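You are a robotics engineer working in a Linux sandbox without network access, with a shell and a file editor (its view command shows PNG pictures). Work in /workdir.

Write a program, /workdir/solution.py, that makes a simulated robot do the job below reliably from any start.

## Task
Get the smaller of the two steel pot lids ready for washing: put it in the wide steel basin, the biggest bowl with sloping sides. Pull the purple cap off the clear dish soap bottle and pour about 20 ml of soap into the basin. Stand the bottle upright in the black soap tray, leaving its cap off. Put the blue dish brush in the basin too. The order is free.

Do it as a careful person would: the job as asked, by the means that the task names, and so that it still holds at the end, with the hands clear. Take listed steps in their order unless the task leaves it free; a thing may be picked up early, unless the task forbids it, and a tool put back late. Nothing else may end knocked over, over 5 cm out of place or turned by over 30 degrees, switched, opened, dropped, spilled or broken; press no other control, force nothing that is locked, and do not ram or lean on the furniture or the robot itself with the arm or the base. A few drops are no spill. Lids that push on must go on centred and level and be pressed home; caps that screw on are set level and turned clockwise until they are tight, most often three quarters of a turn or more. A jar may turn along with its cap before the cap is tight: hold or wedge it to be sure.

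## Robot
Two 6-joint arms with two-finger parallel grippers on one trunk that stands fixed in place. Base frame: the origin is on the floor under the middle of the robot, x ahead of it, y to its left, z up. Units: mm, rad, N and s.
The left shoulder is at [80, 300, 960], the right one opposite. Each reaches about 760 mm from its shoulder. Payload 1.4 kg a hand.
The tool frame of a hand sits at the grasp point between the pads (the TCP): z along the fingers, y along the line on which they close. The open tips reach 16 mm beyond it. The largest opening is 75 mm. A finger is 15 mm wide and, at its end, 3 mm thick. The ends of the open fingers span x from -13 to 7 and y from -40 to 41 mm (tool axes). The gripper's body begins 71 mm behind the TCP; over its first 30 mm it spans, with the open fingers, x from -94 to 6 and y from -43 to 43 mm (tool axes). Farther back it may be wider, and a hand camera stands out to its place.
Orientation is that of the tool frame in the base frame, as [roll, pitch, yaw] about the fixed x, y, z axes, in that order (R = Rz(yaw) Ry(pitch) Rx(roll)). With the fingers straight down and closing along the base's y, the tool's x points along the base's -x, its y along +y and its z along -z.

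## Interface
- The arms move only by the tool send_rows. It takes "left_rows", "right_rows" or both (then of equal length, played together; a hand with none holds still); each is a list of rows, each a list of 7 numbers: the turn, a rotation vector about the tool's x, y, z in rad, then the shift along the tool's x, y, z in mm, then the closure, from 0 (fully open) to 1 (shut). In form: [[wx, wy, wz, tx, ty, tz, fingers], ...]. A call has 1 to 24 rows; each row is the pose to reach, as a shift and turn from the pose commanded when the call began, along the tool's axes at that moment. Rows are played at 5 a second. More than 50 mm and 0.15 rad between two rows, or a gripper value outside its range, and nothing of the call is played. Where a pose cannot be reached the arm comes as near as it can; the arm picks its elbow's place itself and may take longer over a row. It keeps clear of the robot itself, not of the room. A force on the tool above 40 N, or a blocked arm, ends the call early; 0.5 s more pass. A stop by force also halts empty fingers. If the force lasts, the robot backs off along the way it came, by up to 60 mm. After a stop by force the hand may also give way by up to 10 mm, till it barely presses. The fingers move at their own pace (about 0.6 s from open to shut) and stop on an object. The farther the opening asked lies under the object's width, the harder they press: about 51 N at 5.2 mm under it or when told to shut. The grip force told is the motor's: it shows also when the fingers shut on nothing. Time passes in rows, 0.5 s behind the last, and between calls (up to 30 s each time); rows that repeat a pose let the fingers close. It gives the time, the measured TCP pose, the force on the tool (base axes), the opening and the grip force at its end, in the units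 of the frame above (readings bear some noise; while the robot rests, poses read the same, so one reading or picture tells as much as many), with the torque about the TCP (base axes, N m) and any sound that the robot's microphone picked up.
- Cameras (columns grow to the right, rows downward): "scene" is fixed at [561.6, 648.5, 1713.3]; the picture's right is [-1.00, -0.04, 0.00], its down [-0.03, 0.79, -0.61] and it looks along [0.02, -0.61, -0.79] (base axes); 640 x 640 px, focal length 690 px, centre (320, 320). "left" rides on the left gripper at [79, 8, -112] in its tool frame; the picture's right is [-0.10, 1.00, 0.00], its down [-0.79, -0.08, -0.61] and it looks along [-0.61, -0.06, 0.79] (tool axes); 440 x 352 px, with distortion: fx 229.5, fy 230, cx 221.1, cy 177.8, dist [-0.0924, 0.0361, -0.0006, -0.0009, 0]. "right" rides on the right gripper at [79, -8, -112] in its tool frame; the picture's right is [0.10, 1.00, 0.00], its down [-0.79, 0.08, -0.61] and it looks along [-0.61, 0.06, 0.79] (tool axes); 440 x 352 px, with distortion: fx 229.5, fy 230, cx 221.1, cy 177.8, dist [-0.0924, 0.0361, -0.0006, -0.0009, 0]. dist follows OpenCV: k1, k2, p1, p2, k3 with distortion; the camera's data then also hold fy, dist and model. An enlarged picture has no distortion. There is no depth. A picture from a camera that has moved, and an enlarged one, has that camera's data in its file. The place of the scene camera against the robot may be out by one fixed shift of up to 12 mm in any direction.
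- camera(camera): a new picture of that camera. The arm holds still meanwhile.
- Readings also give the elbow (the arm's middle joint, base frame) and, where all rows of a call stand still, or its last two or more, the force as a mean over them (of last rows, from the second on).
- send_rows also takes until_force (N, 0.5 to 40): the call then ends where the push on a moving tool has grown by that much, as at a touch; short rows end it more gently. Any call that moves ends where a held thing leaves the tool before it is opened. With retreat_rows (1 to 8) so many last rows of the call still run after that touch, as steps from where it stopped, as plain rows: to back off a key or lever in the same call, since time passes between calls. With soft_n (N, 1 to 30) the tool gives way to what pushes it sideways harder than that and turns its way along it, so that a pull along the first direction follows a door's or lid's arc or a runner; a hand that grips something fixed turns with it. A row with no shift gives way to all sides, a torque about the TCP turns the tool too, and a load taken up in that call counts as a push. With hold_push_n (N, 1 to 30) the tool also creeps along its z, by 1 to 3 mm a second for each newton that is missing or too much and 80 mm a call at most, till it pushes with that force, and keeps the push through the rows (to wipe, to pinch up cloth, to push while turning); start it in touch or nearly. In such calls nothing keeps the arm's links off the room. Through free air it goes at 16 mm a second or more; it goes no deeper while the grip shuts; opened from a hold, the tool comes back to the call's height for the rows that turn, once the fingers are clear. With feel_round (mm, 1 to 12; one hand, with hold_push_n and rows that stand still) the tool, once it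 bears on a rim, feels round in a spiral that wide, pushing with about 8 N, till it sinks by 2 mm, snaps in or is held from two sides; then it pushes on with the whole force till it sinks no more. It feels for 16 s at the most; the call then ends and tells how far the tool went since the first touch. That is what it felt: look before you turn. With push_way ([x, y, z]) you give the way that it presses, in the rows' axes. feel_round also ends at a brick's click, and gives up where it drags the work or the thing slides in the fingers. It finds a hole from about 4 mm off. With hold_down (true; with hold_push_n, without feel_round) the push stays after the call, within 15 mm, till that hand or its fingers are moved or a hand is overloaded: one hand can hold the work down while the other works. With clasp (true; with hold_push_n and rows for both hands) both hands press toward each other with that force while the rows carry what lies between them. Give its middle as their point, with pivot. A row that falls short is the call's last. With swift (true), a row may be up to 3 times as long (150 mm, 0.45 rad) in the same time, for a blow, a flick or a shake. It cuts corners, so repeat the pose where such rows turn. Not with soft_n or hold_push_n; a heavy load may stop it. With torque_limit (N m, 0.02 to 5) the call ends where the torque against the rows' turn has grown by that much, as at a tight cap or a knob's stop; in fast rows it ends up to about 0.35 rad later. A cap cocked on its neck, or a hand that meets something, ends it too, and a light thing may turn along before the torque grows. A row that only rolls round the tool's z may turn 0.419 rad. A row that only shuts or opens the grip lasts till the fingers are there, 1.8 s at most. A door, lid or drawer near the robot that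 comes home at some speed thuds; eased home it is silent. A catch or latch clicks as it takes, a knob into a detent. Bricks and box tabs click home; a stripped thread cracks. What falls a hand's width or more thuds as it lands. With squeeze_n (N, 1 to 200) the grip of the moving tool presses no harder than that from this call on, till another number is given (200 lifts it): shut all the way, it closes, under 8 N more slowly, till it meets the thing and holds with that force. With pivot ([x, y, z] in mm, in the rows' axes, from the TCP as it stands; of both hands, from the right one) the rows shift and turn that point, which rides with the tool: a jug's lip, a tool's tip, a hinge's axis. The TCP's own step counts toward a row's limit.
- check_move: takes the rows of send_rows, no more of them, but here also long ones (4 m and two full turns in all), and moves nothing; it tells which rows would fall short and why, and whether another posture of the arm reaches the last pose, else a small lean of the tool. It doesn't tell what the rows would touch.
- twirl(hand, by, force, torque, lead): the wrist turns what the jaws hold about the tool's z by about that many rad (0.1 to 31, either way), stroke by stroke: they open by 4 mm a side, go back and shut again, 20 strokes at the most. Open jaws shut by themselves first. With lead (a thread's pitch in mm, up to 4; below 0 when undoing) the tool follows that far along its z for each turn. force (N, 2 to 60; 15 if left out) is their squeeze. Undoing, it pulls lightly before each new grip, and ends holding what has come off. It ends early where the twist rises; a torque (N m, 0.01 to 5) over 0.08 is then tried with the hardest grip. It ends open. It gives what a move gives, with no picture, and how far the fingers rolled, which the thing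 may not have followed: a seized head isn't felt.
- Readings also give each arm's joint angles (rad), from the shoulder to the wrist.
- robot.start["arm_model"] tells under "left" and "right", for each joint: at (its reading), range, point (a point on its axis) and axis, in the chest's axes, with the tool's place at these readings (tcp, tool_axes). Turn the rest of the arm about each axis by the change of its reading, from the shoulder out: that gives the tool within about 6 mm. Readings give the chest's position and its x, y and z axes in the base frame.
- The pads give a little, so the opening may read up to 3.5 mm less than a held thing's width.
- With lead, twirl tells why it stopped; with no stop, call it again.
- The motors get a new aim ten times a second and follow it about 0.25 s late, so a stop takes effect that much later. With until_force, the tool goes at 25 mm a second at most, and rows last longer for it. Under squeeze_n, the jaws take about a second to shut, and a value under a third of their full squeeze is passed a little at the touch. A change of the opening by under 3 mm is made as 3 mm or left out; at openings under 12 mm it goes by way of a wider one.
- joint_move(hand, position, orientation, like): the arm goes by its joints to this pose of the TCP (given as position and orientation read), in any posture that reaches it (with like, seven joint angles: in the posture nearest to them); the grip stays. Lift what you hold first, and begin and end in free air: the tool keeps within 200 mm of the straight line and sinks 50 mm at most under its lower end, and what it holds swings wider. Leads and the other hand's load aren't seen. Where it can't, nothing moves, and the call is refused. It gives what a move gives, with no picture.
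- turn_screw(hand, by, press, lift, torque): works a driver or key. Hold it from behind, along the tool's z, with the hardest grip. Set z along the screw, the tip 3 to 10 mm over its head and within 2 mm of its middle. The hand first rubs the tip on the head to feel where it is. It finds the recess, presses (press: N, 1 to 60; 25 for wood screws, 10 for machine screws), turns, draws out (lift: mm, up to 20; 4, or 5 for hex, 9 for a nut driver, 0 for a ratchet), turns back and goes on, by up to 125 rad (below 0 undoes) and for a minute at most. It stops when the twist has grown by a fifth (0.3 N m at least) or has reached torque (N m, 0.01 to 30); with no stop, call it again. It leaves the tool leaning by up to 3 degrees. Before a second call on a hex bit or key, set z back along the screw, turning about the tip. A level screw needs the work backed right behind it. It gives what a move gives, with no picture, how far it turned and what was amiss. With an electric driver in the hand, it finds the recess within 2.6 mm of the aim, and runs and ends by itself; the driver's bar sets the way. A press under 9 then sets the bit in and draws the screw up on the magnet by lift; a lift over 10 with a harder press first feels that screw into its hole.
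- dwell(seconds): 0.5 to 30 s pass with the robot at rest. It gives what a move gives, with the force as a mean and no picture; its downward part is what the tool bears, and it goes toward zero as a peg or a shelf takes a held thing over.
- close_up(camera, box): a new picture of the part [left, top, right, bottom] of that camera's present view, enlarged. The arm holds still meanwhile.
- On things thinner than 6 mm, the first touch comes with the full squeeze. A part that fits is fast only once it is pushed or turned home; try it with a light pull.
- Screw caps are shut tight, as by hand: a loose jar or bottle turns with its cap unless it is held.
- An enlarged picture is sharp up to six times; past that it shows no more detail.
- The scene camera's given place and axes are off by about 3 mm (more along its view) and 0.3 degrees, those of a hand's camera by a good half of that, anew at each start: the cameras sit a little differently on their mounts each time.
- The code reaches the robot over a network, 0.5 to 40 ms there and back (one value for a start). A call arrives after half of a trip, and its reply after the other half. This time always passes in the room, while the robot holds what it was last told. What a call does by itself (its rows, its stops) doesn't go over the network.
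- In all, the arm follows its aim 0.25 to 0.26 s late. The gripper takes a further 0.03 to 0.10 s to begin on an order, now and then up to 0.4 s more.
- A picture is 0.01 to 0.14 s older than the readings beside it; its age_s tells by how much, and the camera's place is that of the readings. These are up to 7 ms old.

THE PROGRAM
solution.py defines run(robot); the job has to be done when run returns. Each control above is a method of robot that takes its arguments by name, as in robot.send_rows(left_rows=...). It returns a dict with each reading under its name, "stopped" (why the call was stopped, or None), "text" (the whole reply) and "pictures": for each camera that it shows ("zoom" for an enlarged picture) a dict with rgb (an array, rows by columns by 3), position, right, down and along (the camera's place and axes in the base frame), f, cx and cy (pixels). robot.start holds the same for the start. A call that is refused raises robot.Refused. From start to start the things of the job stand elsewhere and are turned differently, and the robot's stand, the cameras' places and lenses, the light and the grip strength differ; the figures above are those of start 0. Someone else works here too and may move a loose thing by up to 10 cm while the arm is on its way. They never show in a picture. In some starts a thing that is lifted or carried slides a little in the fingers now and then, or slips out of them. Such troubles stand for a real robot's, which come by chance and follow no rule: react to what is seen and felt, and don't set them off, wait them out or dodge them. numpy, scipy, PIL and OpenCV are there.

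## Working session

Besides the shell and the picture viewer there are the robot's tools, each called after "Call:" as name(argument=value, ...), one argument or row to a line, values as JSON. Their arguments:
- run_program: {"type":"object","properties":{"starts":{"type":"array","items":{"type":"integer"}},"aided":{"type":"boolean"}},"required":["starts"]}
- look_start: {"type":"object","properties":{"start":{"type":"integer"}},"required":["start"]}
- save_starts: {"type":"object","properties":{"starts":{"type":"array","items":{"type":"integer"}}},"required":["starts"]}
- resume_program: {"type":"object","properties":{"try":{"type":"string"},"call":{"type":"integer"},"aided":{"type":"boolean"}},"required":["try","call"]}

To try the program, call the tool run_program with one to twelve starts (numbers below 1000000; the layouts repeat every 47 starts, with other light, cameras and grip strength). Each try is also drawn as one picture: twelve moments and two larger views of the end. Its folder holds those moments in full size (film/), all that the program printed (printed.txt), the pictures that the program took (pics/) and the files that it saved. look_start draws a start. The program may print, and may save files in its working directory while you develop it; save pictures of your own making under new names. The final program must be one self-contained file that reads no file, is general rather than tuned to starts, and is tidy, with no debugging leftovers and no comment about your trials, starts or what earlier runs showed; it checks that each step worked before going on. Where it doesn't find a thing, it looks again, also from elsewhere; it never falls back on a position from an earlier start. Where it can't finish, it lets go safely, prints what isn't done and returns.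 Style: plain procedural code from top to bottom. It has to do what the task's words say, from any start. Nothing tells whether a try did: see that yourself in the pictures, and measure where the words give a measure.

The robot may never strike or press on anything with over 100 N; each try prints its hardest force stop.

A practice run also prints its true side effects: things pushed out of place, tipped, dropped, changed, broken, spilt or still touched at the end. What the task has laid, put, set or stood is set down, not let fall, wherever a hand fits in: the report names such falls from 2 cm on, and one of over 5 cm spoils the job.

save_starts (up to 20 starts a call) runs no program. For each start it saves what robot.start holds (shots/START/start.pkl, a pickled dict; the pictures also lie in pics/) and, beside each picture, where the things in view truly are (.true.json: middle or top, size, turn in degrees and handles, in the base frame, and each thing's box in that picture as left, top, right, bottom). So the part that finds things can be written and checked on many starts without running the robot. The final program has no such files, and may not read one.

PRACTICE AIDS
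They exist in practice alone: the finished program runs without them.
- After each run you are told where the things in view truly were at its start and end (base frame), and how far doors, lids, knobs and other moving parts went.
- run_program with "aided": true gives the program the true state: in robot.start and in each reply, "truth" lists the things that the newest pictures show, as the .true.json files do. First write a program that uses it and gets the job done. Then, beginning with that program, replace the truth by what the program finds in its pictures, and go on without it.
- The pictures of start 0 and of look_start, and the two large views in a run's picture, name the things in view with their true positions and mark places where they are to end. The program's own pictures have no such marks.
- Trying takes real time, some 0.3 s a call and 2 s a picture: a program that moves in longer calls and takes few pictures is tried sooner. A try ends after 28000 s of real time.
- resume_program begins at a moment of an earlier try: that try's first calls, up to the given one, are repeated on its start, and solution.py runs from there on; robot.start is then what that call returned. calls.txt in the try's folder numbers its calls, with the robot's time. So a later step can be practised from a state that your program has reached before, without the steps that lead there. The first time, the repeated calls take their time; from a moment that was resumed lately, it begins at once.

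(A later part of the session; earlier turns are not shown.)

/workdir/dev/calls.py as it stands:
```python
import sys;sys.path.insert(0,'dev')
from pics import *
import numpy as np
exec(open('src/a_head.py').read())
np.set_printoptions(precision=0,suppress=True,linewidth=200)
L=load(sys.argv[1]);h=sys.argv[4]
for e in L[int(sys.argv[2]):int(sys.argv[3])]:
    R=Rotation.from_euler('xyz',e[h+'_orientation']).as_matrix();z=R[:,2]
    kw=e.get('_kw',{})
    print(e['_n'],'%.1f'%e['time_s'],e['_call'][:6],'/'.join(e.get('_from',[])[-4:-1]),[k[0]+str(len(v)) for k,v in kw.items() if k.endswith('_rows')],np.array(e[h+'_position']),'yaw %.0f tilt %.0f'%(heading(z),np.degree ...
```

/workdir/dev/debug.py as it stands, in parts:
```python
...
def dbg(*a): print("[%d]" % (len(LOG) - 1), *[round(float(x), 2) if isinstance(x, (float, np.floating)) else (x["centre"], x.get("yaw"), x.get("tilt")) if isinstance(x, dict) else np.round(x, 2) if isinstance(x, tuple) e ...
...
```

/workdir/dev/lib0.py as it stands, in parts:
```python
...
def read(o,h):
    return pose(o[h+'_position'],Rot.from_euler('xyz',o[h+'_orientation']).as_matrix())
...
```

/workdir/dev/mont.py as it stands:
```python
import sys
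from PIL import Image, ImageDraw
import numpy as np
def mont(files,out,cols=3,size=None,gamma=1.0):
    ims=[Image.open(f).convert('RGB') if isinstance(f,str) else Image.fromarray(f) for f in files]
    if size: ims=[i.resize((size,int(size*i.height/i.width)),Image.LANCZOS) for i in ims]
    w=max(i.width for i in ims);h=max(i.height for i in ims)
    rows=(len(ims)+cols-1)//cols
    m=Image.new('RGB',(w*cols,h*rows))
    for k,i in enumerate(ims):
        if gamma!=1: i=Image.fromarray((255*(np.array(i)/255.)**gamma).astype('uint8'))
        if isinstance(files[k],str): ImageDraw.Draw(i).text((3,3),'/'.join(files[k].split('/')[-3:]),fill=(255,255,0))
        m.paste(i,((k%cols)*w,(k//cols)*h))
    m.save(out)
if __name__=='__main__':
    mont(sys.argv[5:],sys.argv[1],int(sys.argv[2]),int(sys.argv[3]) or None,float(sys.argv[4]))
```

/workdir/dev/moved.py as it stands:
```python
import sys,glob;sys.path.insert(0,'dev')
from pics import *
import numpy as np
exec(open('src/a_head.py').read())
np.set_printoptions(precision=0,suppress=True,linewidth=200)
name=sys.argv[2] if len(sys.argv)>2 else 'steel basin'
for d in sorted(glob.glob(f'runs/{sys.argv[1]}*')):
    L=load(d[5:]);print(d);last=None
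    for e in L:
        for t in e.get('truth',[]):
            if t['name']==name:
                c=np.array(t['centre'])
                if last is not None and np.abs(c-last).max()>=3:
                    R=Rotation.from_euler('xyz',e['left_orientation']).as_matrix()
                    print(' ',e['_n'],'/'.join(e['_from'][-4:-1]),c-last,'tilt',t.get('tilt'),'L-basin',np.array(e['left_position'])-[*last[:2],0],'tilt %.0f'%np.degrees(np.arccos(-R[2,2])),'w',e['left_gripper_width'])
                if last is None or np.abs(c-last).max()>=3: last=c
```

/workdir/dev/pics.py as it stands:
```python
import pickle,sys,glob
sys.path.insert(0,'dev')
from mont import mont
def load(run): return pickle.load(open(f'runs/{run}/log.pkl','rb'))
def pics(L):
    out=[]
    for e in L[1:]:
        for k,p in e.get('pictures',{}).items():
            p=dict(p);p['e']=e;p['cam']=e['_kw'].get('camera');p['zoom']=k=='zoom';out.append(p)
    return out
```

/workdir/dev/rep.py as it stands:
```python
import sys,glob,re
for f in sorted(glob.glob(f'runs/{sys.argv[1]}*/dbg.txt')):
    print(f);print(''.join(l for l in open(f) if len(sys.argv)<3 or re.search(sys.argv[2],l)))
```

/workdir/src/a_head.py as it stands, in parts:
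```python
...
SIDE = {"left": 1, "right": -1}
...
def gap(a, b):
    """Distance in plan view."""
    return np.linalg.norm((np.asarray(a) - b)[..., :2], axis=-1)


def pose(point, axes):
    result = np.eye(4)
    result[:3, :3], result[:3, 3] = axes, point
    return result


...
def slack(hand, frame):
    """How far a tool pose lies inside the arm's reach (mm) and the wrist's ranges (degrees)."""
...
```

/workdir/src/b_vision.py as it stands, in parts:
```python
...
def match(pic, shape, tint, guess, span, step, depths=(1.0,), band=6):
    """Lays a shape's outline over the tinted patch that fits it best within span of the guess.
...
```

```bash
cd /workdir; python3 dev/moved.py 044 'steel basin' | cut -c1-140; grep -v "sight\|level\|collar" runs/044_start21/dbg.txt | cut -c1-130 | head -48
```

```text
runs/044_start10
  210 lower/shift/move [5. 1. 0.] tilt 0 L-basin [-57.  58. 956.] tilt 43 w 23.2
runs/044_start15
  207 lower/shift/move [4. 1. 0.] tilt 0 L-basin [-54.  70. 942.] tilt 42 w 23.2
runs/044_start17
runs/044_start20
  238 lay_in_basin/set_down/open_to [-2.  3.  0.] tilt 0 L-basin [-72.  58. 934.] tilt 37 w 48.9
runs/044_start21
  181 withdraw/park/move [-73.  57.   0.] tilt 0 L-basin [-340.  160.  972.] tilt 42 w 65.5
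runs/044_start22
runs/044_start23
runs/044_start25
  149 home_in/reach/move [-4.  3.  0.] tilt 0 L-basin [ 49. 146. 957.] tilt 57 w 75.0
  150 home_in/reach/move [5. 9. 0.] tilt 0 L-basin [ 43. 147. 928.] tilt 52 w 75.0
  152 home_in/reach/move [ 6. 16.  0.] tilt 0 L-basin [ 47. 150. 911.] tilt 53 w 75.0
  157 home_in/reach/move [7. 7. 0.] tilt 0 L-basin [ 78. 133. 942.] tilt 65 w 75.0
  158 home_in/reach/move [4. 5. 0.] tilt 0 L-basin [ 75. 123. 926.] tilt 65 w 75.0
  159 home_in/reach/move [3. 1. 2.] tilt 1 L-basin [ 71. 120. 924.] tilt 65 w 75.0
  162 home_in/reach/move [31. 14. 24.] tilt 23 L-basin [ 66. 127. 894.] tilt 64 w 75.0
  165 home_in/reach/move [ 1. -4. -2.] tilt 21 L-basin [ 38. 106. 899.] tilt 65 w 75.0
  167 home_in/reach/move [  0. -16. -13.] tilt 9 L-basin [ 54.  94. 923.] tilt 71 w 74.9
  169 home_in/reach/move [1. 5. 6.] tilt 15 L-basin [ 52. 121. 915.] tilt 71 w 74.9
  171 home_in/reach/move [1. 4. 4.] tilt 18 L-basin [ 47. 121. 907.] tilt 68 w 75.0
  177 recover/withdraw/move [  4. -18. -19.] tilt 1 L-basin [ 32. 116. 956.] tilt 67 w 75.0
  192 home_in/reach/move [3. 1. 4.] tilt 4 L-basin [ 31. 136. 916.] tilt 66 w 75.0
  195 recover/withdraw/move [ 2. -2. -4.] tilt 1 L-basin [ 11. 129. 945.] tilt 61 w 75.0
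  207 home_in/reach/move [ 0. -3. -2.] tilt 0 L-basin [ 26. 140. 919.] tilt 65 w 75.0
  212 home_in/reach/move [ 5. -1.  0.] tilt 0 L-basin [ 29. 140. 921.] tilt 66 w 75.0
  213 home_in/reach/move [7. 1. 3.] tilt 2 L-basin [ 27. 144. 920.] tilt 68 w 75.0
  214 home_in/reach/move [7. 1. 4.] tilt 6 L-basin [ 23. 144. 918.] tilt 69 w 75.0
  215 home_in/reach/move [3. 2. 4.] tilt 8 L-basin [ 14. 146. 915.] tilt 68 w 75.0
  217 home_in/reach/move [2. 3. 3.] tilt 11 L-basin [ 11. 144. 910.] tilt 67 w 75.0
  220 recover/withdraw/move [  1.  -6. -12.] tilt 2 L-basin [ -4. 140. 931.] tilt 63 w 75.0
  221 withdraw/park/move [-11.   2.  -2.] tilt 0 L-basin [-27. 147. 936.] tilt 61 w 75.0
  222 withdraw/park/move [-51.  40.   0.] tilt 0 L-basin [-419.  185.  980.] tilt 42 w 75.0
  286 lower/shift/move [3. 1. 0.] tilt 0 L-basin [-69.  45. 940.] tilt 41 w 23.2
[6] find basin [686. 148. 951.] 0 0.81
[7] find lid [654.7 457.3 908. ] 0 0.67
[8] find basin [686. 148. 951.] 0 0.81
[9] find cap [ 595.5  -27.3 1015. ] 0 0.88
[15] turn [  0.7 -11.   25.5] ([600.0, -5.0, 942.0], -6.0, 0)
[22] grasp bottle 41.0
[23] offset [10.  14.3  8.8] 0.76
[24] TROUBLE pull_cap the bottle has slipped
[31] lower 62.7 [0.  1.1 5.9 6.3 0.2 0. ]
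[33] down bottle ([607.0, 0.0, 943.0], -9.0, 2)
[37] find basin [686. 148. 951.] 0 0.8
[38] find lid [654.6 457.6 908. ] 0 0.68
[39] find basin [686. 148. 951.] 0 0.8
[40] find cap [ 601.   -30.5 1015. ] 0 0.91
[46] turn [  0.7 -15.   24.1] ([605.0, -8.0, 942.0], -12.0, 0)
[53] grasp bottle 41.0
[54] offset [ 9.6 16.4  8.3] 0.67
[67] grasp bottle 25.6
[68] pull 1.5 25.6 41.0
[69] pull 35.1 25.6 41.0
[70] pull 82.6 25.6 41.0
[83] lower 37.83 [0.  3.3 5.2 7.9 7.8 5.4 6.7 2.3 0.8]
[85] down cap ([624.0, 589.0, 873.0], -171.0, 6)
[90] find basin [686. 148. 951.] 0 0.81
[96] poured 0 gave nan expected 0
[99] check basin [0. 2. 0.] 0.7
[102] tipped 98.5 98.42 ([736.0, 60.0, 1044.0], 40.0, 101)
[109] poured 13.65 gave 13.65 expected 4.0
[114] short right 13.52
[115] check basin [0. 4. 0.] 0.67
[118] tipped 98.29 97.76 ([732.0, 61.0, 1042.0], 37.0, 101)
[123] poured 21.52 gave 7.88 expected 3.59
[125] find tray [ 608.4 -250.1  863. ] -2.0 0.65
[128] tray again [0.5 4.1 0. ] 0.0 0.69
[136] lower 26.43 [0.  7.6 7.3 4.9 0.8 0.5]
[138] down bottle ([619.0, -236.0, 946.0], 38.0, 4)
[145] find basin [686. 148. 951.] 0 0.81
[147] find lid [654.7 457.3 908. ] 0 0.67
[164] grasp lid 39.2
[169] check basin [0. 0. 0.] 0.67
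[176] lower 34.2 [0.  3.4 7.2 5.1 6.2 1.4 0.7]
[178] down lid ([686.0, 156.0, 900.0], -5.0, 3)
[182] find basin [612. 206. 951.] 0 0.78
[183] lid in 0.73 ([614.0, 213.0, 895.0], 5.0, 4)
[186] find basin [612. 206. 951.] 0 0.78
[187] find brush [ 567.7 -102.8  885. ] 4.0 0.95
[203] grasp brush 15.8
[221] grasp brush 23.0
```

```bash
cd /workdir && python3 dev/calls.py 044_start21 168 183 left | cut -c1-140;  python3 dev/calls.py 044_start21 21 26 right | cut -c1-140; python3 dev/calls.py 044_start25 146 153 left | cut -c1-140;python3 dev/calls.py 044_start25 217 224 left | cut -c1-140; sed -n '/down bottle/,$p' runs/044_start25/dbg.txt | cut -c1-120 | head -50
```

```text
168 257.2 send_r lay_in_basin/reach/move ['l1'] [ 674.  160. 1023.] yaw -13 tilt 54 w 39.2 g 49.4 F [-15.   3.  -6.] 
169 257.2 camera lid_to_basin/lay_in_basin/check_basin [] [ 674.  160. 1023.] yaw -13 tilt 54 w 39.2 g 49.4 F [-15.   3.  -6.] 
170 259.5 send_r set_down/reach/move ['l8'] [683. 155. 932.] yaw -14 tilt 47 w 39.2 g 49.4 F [-5.  2. -2.] 
171 260.6 send_r lower/shift/move ['l3'] [685. 155. 928.] yaw -14 tilt 47 w 39.2 g 49.2 F [3. 0. 0.] 
172 261.7 send_r lower/shift/move ['l3'] [685. 154. 921.] yaw -14 tilt 47 w 39.2 g 49.1 F [ 7. -1.  0.] 
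173 262.8 send_r lower/shift/move ['l3'] [686. 154. 916.] yaw -14 tilt 47 w 39.2 g 49.3 F [ 3. -0.  1.] 
174 264.0 send_r lower/shift/move ['l3'] [687. 154. 910.] yaw -14 tilt 48 w 39.2 g 48.8 F [ 4. -1.  0.] 
175 265.1 send_r lower/shift/move ['l3'] [689. 154. 908.] yaw -14 tilt 48 w 39.2 g 49.3 F [-2.  0.  1.] 
176 266.2 send_r lower/shift/move ['l3'] [690. 155. 908.] yaw -13 tilt 49 w 39.2 g 49.5 F [ 5. -1.  4.] 
177 266.9 send_r set_down/shift/move ['l1'] [690. 155. 908.] yaw -14 tilt 49 w 39.2 g 49.0 F [-3.  1. -1.] 
178 266.9 camera lid_to_basin/lay_in_basin/set_down [] [690. 155. 908.] yaw -14 tilt 49 w 39.2 g 49.0 F [-3.  1. -1.] 
179 269.3 send_r lay_in_basin/set_down/open_to ['l4'] [690. 156. 908.] yaw -13 tilt 49 w 65.5 g 0.1 F [-0.  1. -1.] 
180 271.1 send_r set_down/withdraw/move ['l6'] [682. 155. 981.] yaw -14 tilt 48 w 65.5 g 0.1 F [ 9. -2.  0.] 
181 273.8 send_r withdraw/park/move ['l11'] [350. 320. 972.] yaw -0 tilt 42 w 65.5 g 0.0 F [ 2. -2. -1.] 
182 273.8 camera attempt/lid_to_basin/find [] [350. 320. 972.] yaw -0 tilt 42 w 65.5 g 0.0 F [ 2. -2. -1.] 
21 27.2 send_r take_capped_bottle/grip_bottle/grasp ['r7'] [604.  -4. 967.] yaw -10 tilt 72 w 41.0 g 30.5 F [-4. -3. -1.] 
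22 28.5 send_r take_capped_bottle/grip_bottle/grasp ['r4'] [604.  -4. 967.] yaw -10 tilt 72 w 41.0 g 49.0 F [-3. -2.  0.] 
23 28.5 camera attempt/pull_cap/take_capped_bottle [] [604.  -4. 967.] yaw -10 tilt 72 w 41.0 g 49.0 F [-3. -2.  0.] 
24 30.8 send_r lift_bottle/lift/move ['r6'] [ 592.  -12. 1005.] yaw -10 tilt 70 w 32.0 g 49.8 F [-0. -1. -4.] 
25 31.7 send_r set_down/reach/move ['r2'] [ 603.   -4. 1023.] yaw -9 tilt 73 w 32.0 g 50.1 F [-9. -8. -3.] 
146 231.2 camera lid_to_basin/take_lid/find [] [345. 319. 972.] yaw 0 tilt 40 w 75.0 g 0.1 F [ 0.  0. -0.] 
147 234.7 send_r home_in/reach/move ['l12'] [703. 272. 986.] yaw -3 tilt 51 w 75.0 g 0.0 F [-11.   1.  -2.] 
148 234.7 close_ drag_lid/home_in/sight [] [703. 272. 986.] yaw -3 tilt 51 w 75.0 g 0.0 F [-11.   1.  -2.] 
149 236.7 send_r home_in/reach/move ['l3'] [739. 256. 957.] yaw 4 tilt 57 w 75.0 g 0.0 F [ 5. -0.  5.] 
150 237.8 send_r home_in/reach/move ['l2'] [729. 260. 928.] yaw 6 tilt 52 w 75.0 g 0.1 F [-12.   1.   3.] 
151 237.8 close_ drag_lid/home_in/sight [] [729. 260. 928.] yaw 6 tilt 52 w 75.0 g 0.1 F [-12.   1.   3.] 
152 240.0 send_r home_in/reach/move ['l3'] [738. 272. 911.] yaw 2 tilt 53 w 75.0 g 0.1 F [ 7. -1.  3.] 
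217 313.3 send_r home_in/reach/move ['l1'] [787. 280. 910.] yaw 4 tilt 67 w 75.0 g 0.1 F [-13.   2.   8.] 
218 313.3 close_ drag_lid/home_in/sight [] [787. 280. 910.] yaw 4 tilt 67 w 75.0 g 0.1 F [-13.   2.   8.] 
219 315.8 send_r attempt/recover/open_to ['l4'] [787. 281. 910.] yaw 4 tilt 67 w 75.0 g 0.2 F [-7.  0.  7.] 
220 317.5 send_r recover/withdraw/move ['l6'] [774. 278. 931.] yaw 4 tilt 63 w 75.0 g 0.1 F [-4. -1.  5.] 
221 318.4 send_r withdraw/park/move ['l2'] [752. 279. 936.] yaw 5 tilt 61 w 75.0 g 0.0 F [15. -1.  0.] 
222 321.3 send_r withdraw/park/move ['l12'] [349. 319. 980.] yaw 1 tilt 42 w 75.0 g 0.0 F [ 4. -2.  1.] 
223 321.3 camera attempt/lid_to_basin/find [] [349. 319. 980.] yaw 1 tilt 42 w 75.0 g 0.0 F [ 4. -2.  1.] 
[105] down bottle ([611.0, -281.0, 945.0], -151.0, 2)
[108] collar -24.5 0.42
[109] TROUBLE stand_bottle the bottle does not stand
[110] find basin [694. 108. 951.] 0 0.86
[113] sight neck [ 610.2 -255.6 1030.1] [-2.4 21.6 -3.7] [-3. -0.  0.] 0.89
[115] sight neck [ 606.9 -255.8 1030.1] [-3.3 -0.2 -0. ] [0. 0. 0.] 0.89
[117] sight neck [ 600.9 -259.9 1029.4] [-6.  -4.1 -0.7] [0. 0. 0.] 0.81
[120] grasp bottle 40.9
[124] find tray [ 615.9 -286.6  863. ] -2.0 0.72
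[126] tray again [0.2 0.5 0. ] 0.0 0.64
[135] lower 20.5 [0.  7.  6.9 7.2 7.1 0.1 0. ]
[137] down bottle ([616.0, -282.0, 946.0], -143.0, 3)
[140] collar -18.75 1.23
[144] find basin [694. 108. 951.] 0 0.86
[146] find lid [842.4 266.  908. ] 0 0.81
[148] sight lid [828.7 264.3 893.8] [-13.6  -1.7 -14.2] [ 9. -0. -0.] 0.59
[151] sight lid [845.8 268.1 897.5] [17.1  3.8  3.6] [-6.  0.  0.] 0.66
[156] sight lid [843.6 267.3 901.3] [-2.2 -0.7  3.8] [0. 0. 0.] 0.68
[160] short left 12.41
[161] sight lid [852.8 268.8 898.6] [ 9.2  1.5 -2.7] [ 3. -0.  0.] 0.67
[165] short left 7.94
[166] sight lid [865.8 262.6 904.2] [13.  -6.2  5.6] [-3. -0. -0.] 0.61
[170] sight lid [860.9 269.4 903.8] [-5.   6.8 -0.5] [3. 0. 0.] 0.72
[174] short left 6.78
[175] sight lid [864.5 266.6 903.8] [ 3.6 -2.8 -0. ] [-3. -0.  0.] 0.66
[175] drag tilt 69.08
[175] TROUBLE lid_to_basin the lid is beyond the left arm's reach
[180] find basin [754. 134. 951.] 0 0.84
[182] find lid [843.5 268.2 908. ] 0 0.7
[184] sight lid [830.5 275.6 887.3] [-13.    7.4 -20.7] [-9.  0. -0.] 0.52
[186] sight lid [838.1 268.1 899.7] [ 7.6 -7.5 12.4] [ 9. -0.  0.] 0.58
[188] sight lid [848.8 266.6 898.2] [10.7 -1.5 -1.5] [6. 0. 0.] 0.62
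[192] short left 9.44
[193] sight lid [853.9 268.7 898.5] [5.1 2.2 0.3] [-3.  0. -0.] 0.8
[193] drag tilt 65.08
[193] TROUBLE lid_to_basin the lid is beyond the left arm's reach
[195] OUT OF REACH left [770.4 271.  994.8] 4.1 50.55
[198] find basin [758. 132. 951.] 0 0.86
[200] find lid [843.7 269.7 908. ] 0 0.71
[202] sight lid [835.1 268.8 900.4] [-8.6 -0.8 -7.6] [ 9. -0. -0.] 0.59
[204] sight lid [846.5 269.1 890.2] [ 11.3   0.3 -10.2] [-6.  0.  0.] 0.61
[206] sight lid [848.6 272.8 900.5] [ 2.2  3.7 10.3] [0. 0. 0.] 0.67
[210] short left 9.98
[211] sight lid [854.8 273.8 900.1] [ 6.2  1.  -0.4] [ 3.  0. -0.] 0.81
[215] short left 7.41
[216] sight lid [859.8 278.7 899.7] [ 5.   5.  -0.4] [0. 0. 0.] 0.8
[218] sight lid [860.9 277.5 897.9] [ 1.1 -1.3 -1.8] [0. 0. 0.] 0.79
[218] drag tilt 67.31
[218] TROUBLE lid_to_basin the lid is beyond the left arm's reach
[220] OUT OF REACH left [777.7 280.3 989.1] 3.66 58.13
```

```bash
cd /workdir && sed -n '/down bottle/,$p' runs/044_start23/dbg.txt | cut -c1-120 | awk 'NR<24 || NR>48' | head -60
```

```text
[108] down bottle ([620.0, -352.0, 946.0], -143.0, 4)
[111] collar -12.5 1.37
[116] find basin [692.  52. 951.] 0 0.74
[118] find lid [ 731.  -332.4  908. ] 0 0.32
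[120] survey lid [692.7 240.1 908. ] 0 0.42
[122] survey lid [707.5 238.2 908. ] 0 0.5
[125] sight lid [755.7 236.6 884.2] [ 48.3  -1.5 -23.8] [ 3. -0. -0.] 0.64
[127] sight lid [754.5 236.4 887.5] [-1.2 -0.3  3.3] [0. 0. 0.] 0.58
[129] sight lid [755.9 234.  890.6] [ 1.4 -2.3  3.1] [3. 0. 0.] 0.62
[129] TROUBLE lid_to_basin the lid has been moved
[133] find basin [692.  52. 951.] 0 0.74
[135] find lid [ 730.9 -332.3  908. ] 0 0.32
[137] survey lid [691.3 243.7 908. ] 0 0.42
[139] survey lid [707.9 238.3 908. ] 0 0.48
[142] sight lid [753.4 237.3 884.9] [ 45.5  -1.  -23.1] [3. 0. 0.] 0.64
[144] sight lid [753.4 236.9 887.6] [ 0.  -0.4  2.7] [0. 0. 0.] 0.64
[146] sight lid [754.1 236.2 891.2] [ 0.7 -0.7  3.6] [0. 0. 0.] 0.61
[146] TROUBLE lid_to_basin the lid has been moved
[150] find basin [692.  52. 951.] 0 0.74
[152] find lid [ 731.  -332.7  908. ] 0 0.32
[154] survey lid [690.8 243.5 908. ] 0 0.42
[156] survey lid [706.8 237.8 908. ] 0 0.46
[159] sight lid [753.4 237.7 884.5] [ 46.6  -0.1 -23.5] [ 3. -0.  0.] 0.64
[215] grasp brush 15.6
[223] sight handle [443.6  27.3 920.9] [ 14.1  -8.6 -22.2] [ 0.  4. -9.] 0.77
[225] sight handle [441.2  20.  924.9] [-2.4 -7.3  4. ] [0. 0. 3.] 0.86
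[227] sight handle [445.3  17.  923.7] [ 4.1 -3.  -1.2] [0. 0. 0.] 0.88
[229] sight handle [438.   26.2 919.8] [-7.3  9.2 -4. ] [-0. -4. -9.] 0.84
[231] sight handle [434.1  22.3 919.5] [-3.9 -3.9 -0.3] [0. 0. 0.] 0.74
[234] grasp brush 22.5
[241] check basin [0. 0. 0.] 0.61
[250] lower 24.51 [0.  7.5 8.3 9.1 7.4 7.9 3.3 0. ]
[252] down brush ([657.0, 104.0, 941.0], -19.0, 20)
[256] find brush [553.8   8.  885. ] 98.0 0.56
[258] survey brush [553.8   8.  885. ] 98.0 0.56
[260] survey brush [457.9 -17.6 885. ] 56.0 0.68
[261] TROUBLE brush_to_basin the brush is not to be seen in the basin
[262] find basin [692.  52. 951.] 0 0.65
[263] find brush [541.7  39.  885. ] 94.0 0.55
[265] survey brush [541.7  39.  885. ] 94.0 0.55
[267] survey brush [459.  -16.3 885. ] 56.0 0.68
[271] sight brush [467.7   6.3 824.1] [  8.7  22.6 -60.9] [ 0.  0. -3.] 0.53
[273] sight brush [531.3  78.2 849. ] [63.6 71.9 25. ] [0. 0. 0.] 0.32
[274] sight brush [558.5 105.7 834. ] [90.8 99.5  9.9] [0. 0. 3.] 0.23
[274] TROUBLE brush_to_basin the brush is not where it was
[278] find basin [692.  52. 951.] 0 0.65
[279] find brush [541.7  38.9 885. ] 94.0 0.55
[281] survey brush [541.7  38.9 885. ] 94.0 0.55
[283] survey brush [448.8 -31.2 885. ] 56.0 0.67
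[287] sight brush [473.2   3.9 844.5] [ 24.4  35.1 -40.5] [0. 0. 0.] 0.37
[288] sight brush [463.1   1.  830. ] [ 14.4  32.2 -55. ] [ 0.  0. -3.] 0.52
[290] sight brush [529.9  78.1 855.2] [66.8 77.2 25.2] [0. 0. 0.] 0.37
[291] sight brush [530.5  78.3 856.3] [67.4 77.4 26.3] [0. 0. 0.] 0.37
[291] TROUBLE brush_to_basin the brush is not where it was
[295] find basin [692.  52. 951.] 0 0.65
[296] find brush [541.6  39.2 885. ] 94.0 0.55
[298] survey brush [541.6  39.2 885. ] 94.0 0.55
[300] survey brush [454.3 -23.6 885. ] 56.0 0.68
[304] sight brush [467.6   7.5 830.4] [ 13.3  31.  -54.6] [ 0.  0. -3.] 0.52
[306] sight brush [531.3  85.  855.5] [63.7 77.5 25.1] [ 0.  0. -3.] 0.34
```

```bash
cd /workdir && python3 - <<'E'
import sys,glob;sys.path.insert(0,'dev')
from pics import *
import numpy as np
exec(open('src/a_head.py').read())
np.set_printoptions(precision=1,suppress=True,linewidth=200)
L=load('044_start25')
print(L[220]['text'][:500]); print(np.array(L[220]['_kw']['left_rows'])[[0,-1]])
for n in (219,220):
    e=L[n];F=pose(e['left_position'],Rotation.from_euler('xyz',e['left_orientation']).as_matrix());print(slack('left',F),e['left_joint angles'])
# moved things in all runs
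seen=set()
for d in sorted(glob.glob('runs/0[234]*/log.pkl')):
    r=d.split('/')[1];s=int(r.split('start')[1])
    L=load(r);last={};out=[]
    if 'truth' not in L[0]: continue
    for e in L:
        for t in e.get('truth',[]):
            if t['name'] in('small steel lid','dish brush','steel basin','soap tray','dish soap bottle'):
                c=np.array(t['centre']);o=last.setdefault(t['name'],c)
                if o is not None and gap(c,o)>25:
                    dist=min(np.linalg.norm(np.array(e[h+'_position'])-c) for h in SIDE)
                    if dist>110 and abs(c[2]-o[2])<2 and 'drag' not in str(e['_from']):
                        fin=[np.array(u['centre']) for f in L[e['_n']:e['_n']+3] for u in f.get('truth',[]) if u['name']==t['name']][-1]
                        out.append(f"{t['name'].split()[-1]} {o[:2]}->{fin[:2]} {e['_from'][-4:-1][0]} d{dist:.0f}")
                    last[t['name']]=None
    if out: print(r,s%47,*out)
    seen.add(s)
print(sorted(seen))
E
```

```text
time_s: 317.5
left_position: [773.7, 277.5, 931.2]
left_orientation: [2.824, 1.07, 2.861]
left_wrist_force: [-4.1, -0.6, 5.1]
left_torque: [-0.21, -0.09, -0.14]
left_gripper_width: 75.0
left_gripper_force: 0.1
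left_joint angles: [0.068, 1.316, 0.0, 0.284, 0.449, 1.7, -0.103]
left_elbow: [335.0, 281.0, 1027.0]
left hand out of reach, approached as far as the arm can: row 6 (row 6: the arm is stretched; short by 15.0 mm and 0.0 rad)
right_position: [342.1, -318.4, 969.2]
right_orientation: [3.136,
[[ -0.   -0.   -0.  -11.4   1.7  -6.6   0. ]
 [ -0.   -0.1  -0.  -68.2  10.3 -39.4   0. ]]
4.090955706738271 [0.059, 1.283, 0.0, 0.489, 0.206, 1.695, -0.096]
-0.019592766371033576 [0.068, 1.316, 0.0, 0.284, 0.449, 1.7, -0.103]
029_start13 13 basin [740.  60.]->[771.  58.] let_go d283
035_start16 16 lid [741. 401.]->[762. 349.] home_in d152
044_start20 20 brush [ 670. -130.]->[ 719. -117.] home_in d147
044_start21 21 basin [690. 160.]->[617. 217.] withdraw d294
044_start23 23 lid [773. 299.]->[748. 238.] put_cap_down d199
044_start25 25 lid [785. 341.]->[840. 267.] put_cap_down d269
[2, 6, 8, 9, 10, 12, 13, 14, 15, 16, 17, 18, 19, 20, 21, 22, 23, 25, 33, 37, 43, 48, 50, 51, 52, 54, 58, 59, 60, 71, 77]
```

```bash
cd /workdir && python3 - <<'E'
import sys;sys.path.insert(0,'dev')
from pics import *
L=load('044_start25');P={p['e']['_n']:p for p in pics(L)}
L2=load('044_start23');Q={p['e']['_n']:p for p in pics(L2)}
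mont([P[156]['rgb'][::-1,::-1],P[151]['rgb'][::-1,::-1],Q[118]['rgb'][130:480,100:540],Q[122]['rgb'][::-1,::-1]],'view/a.png',2,480,0.8)
E
python3 dev/rep.py 042 'touch|press|bow|drag' | cut -c1-120 | head -24
```

```text
runs/042_start13/dbg.txt
[29] drag tilt 56.0
[36] touch 57.47 [3.2 1.2 9.4] ([814.0, 334.0, 887.0], -105.0, 0)
[38] press 58.5 [4.2 0.8 9.1] ([816.0, 334.0, 887.0], -105.0, 0)
[40] bow 57.87 [1.6 1.  7.6] ([816.0, 334.0, 887.0], -105.0, 0)
[43] drag 56.21 [-128.3   -4.7    0.1] ([703.0, 337.0, 887.0], -104.0, 0)

runs/042_start37/dbg.txt
[21] drag tilt 47.08
[27] touch 49.47 [ 5.1 -2.5  2.5] ([790.0, 398.0, 887.0], -107.0, 0)
[29] press 52.06 [12.2 -1.6  1.8] ([796.0, 399.0, 887.0], -106.0, 0)
[31] bow 49.02 [ 1.1 -2.8 -3. ] ([793.0, 398.0, 887.0], -107.0, 0)
[33] drag 47.07 [-83.2 -14.   -2.7] ([708.0, 388.0, 887.0], -100.0, 0)

runs/042_start50/dbg.txt
[24] drag tilt 45.0
[31] touch 46.81 [3.7 0.1 3.3] ([777.0, 393.0, 887.0], -165.0, 0)
[33] press 49.79 [11.8  0.7  3.3] ([786.0, 394.0, 887.0], -165.0, 0)
[35] bow 46.52 [-1.  -0.8 -2.3] ([780.0, 394.0, 887.0], -165.0, 0)
[37] drag 45.32 [-73.5 -10.2  -1.7] ([707.0, 388.0, 887.0], -162.0, 0)

runs/042_start59/dbg.txt
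[27] drag tilt 50.08
[35] touch 51.73 [ 3.2  0.8 -1.1] ([797.0, 391.0, 887.0], 6.0, 0)
```

View /workdir/view/a.png

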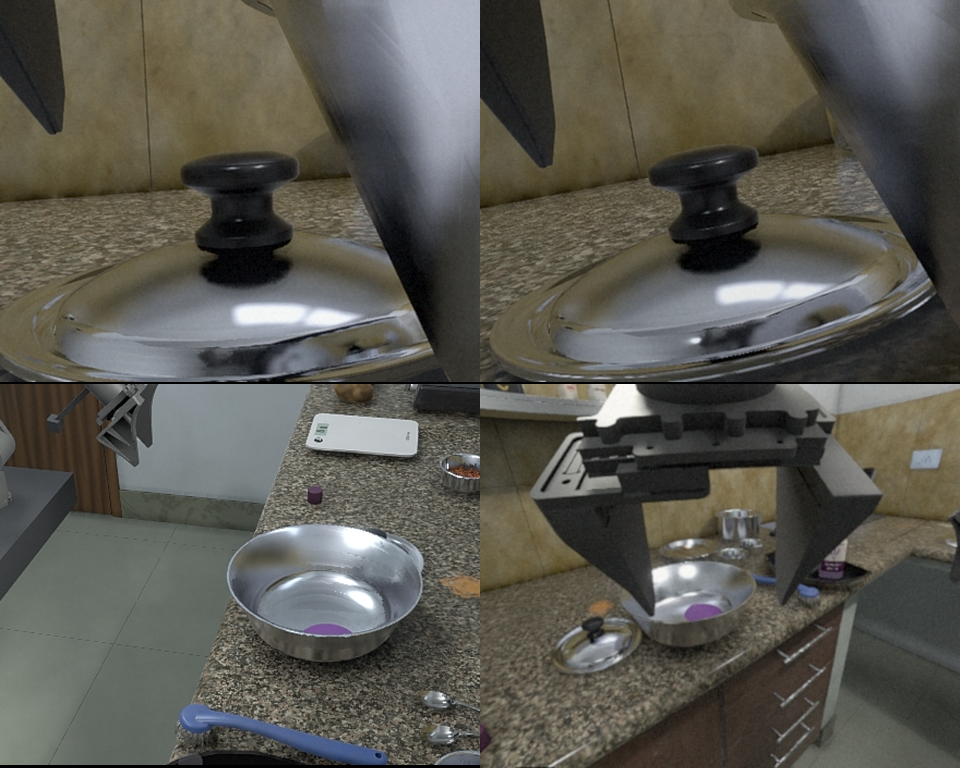

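```bash
cd /workdir && python3 - <<'E'
import glob,re,collections,numpy as np
F=collections.defaultdict(list)
for f in glob.glob('runs/04[2-4]*/dbg.txt')+glob.glob('runs/035*/dbg.txt'):
    for l in open(f):
        m=re.match(r'\[\d+\] (sight|find) (\w+) .* ([\d.]+)$',l.strip())
        if m: F[m[1]+' '+m[2]].append(float(m[3]))
for k,v in sorted(F.items()): print(k,len(v),np.sort(v)[:12],np.median(v))
E
grep -h "tipped\|poured" runs/044*/dbg.txt | cut -c1-75 | awk '{printf "%s ", ($2=="poured" ? ($3==0?"\n": $3"("$5"/"$7")") : "r"$3"/"$NF)}'; echo; grep -h "grasp\|short" runs/044*/dbg.txt | awk '{printf "%s%s ", substr($3,1,2),$4}'
```

```text
find basin 112 [0.65 0.65 0.65 0.65 0.65 0.65 0.66 0.66 0.68 0.68 0.68 0.69] 0.785
find brush 34 [0.55 0.55 0.55 0.55 0.56 0.66 0.76 0.79 0.8  0.81 0.81 0.87] 0.91
find cap 18 [0.87 0.87 0.88 0.89 0.9  0.9  0.9  0.91 0.93 0.93 0.93 0.94] 0.93
find lid 57 [0.3  0.31 0.32 0.32 0.32 0.32 0.32 0.32 0.44 0.44 0.44 0.44] 0.71
find tray 18 [0.48 0.49 0.51 0.52 0.58 0.58 0.61 0.62 0.63 0.64 0.64 0.65] 0.635
sight brush 89 [0.23 0.32 0.34 0.34 0.35 0.36 0.37 0.37 0.37 0.52 0.52 0.53] 0.72
sight cap 96 [0.65 0.67 0.68 0.68 0.69 0.69 0.69 0.69 0.69 0.69 0.7  0.7 ] 0.8
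sight handle 59 [0.59 0.6  0.64 0.66 0.68 0.69 0.69 0.7  0.7  0.71 0.71 0.71] 0.77
sight lid 190 [0.25 0.26 0.27 0.28 0.52 0.53 0.54 0.55 0.55 0.55 0.56 0.57] 0.65
sight neck 14 [0.81 0.83 0.85 0.86 0.87 0.87 0.89 0.89 0.9  0.9  0.9  0.91] 0.89

 r98.5/92) 0.53(0.53/4.0) r104.0/97) 1.58(1.05/12.91) r109.5/102) 16.8(15.23/13.17) 
 r98.5/97) 4.2(4.2/4.0) r104.0/103) 20.48(16.28/14.75) 
 r98.5/97) 4.2(4.2/4.0) r104.0/102) 23.1(18.9/14.75) 
 r98.5/98) 5.78(5.78/4.0) r103.43/103) 17.33(11.55/13.86) 
 r98.5/101) 13.65(13.65/4.0) r98.29/101) 21.52(7.88/3.59) 
 r98.5/98) 4.2(4.2/4.0) r104.0/103) 25.73(21.53/14.75) 
 r98.5/99) 11.03(11.03/4.0) r100.01/100) 16.8(5.78/7.01) 
 r98.5/95) 1.05(1.05/4.0) r104.0/101) 18.38(17.32/13.17) 
bo41.6 le3.05 bo25.6 li39.2 ri7.57 br15.2 br24.0 bo41.0 bo25.7 ri5.69 le3.92 li39.7 br15.7 br23.5 bo40.9 bo25.5 li39.2 ri3.8 br16.2 br22.7 bo41.1 bo25.5 li39.3 br15.9 br22.8 bo41.0 bo41.0 bo25.6 ri13.52 li39.2 br15.8 br23.0 bo41.1 bo25.5 li39.2 br15.5 br22.6 bo41.0 le3.47 bo25.6 br15.6 br22.5 bo41.2 bo25.4 bo40.9 le12.41 le7.94 le6.78 le9.44 le9.98 le7.41 br15.8 br23.6 
```

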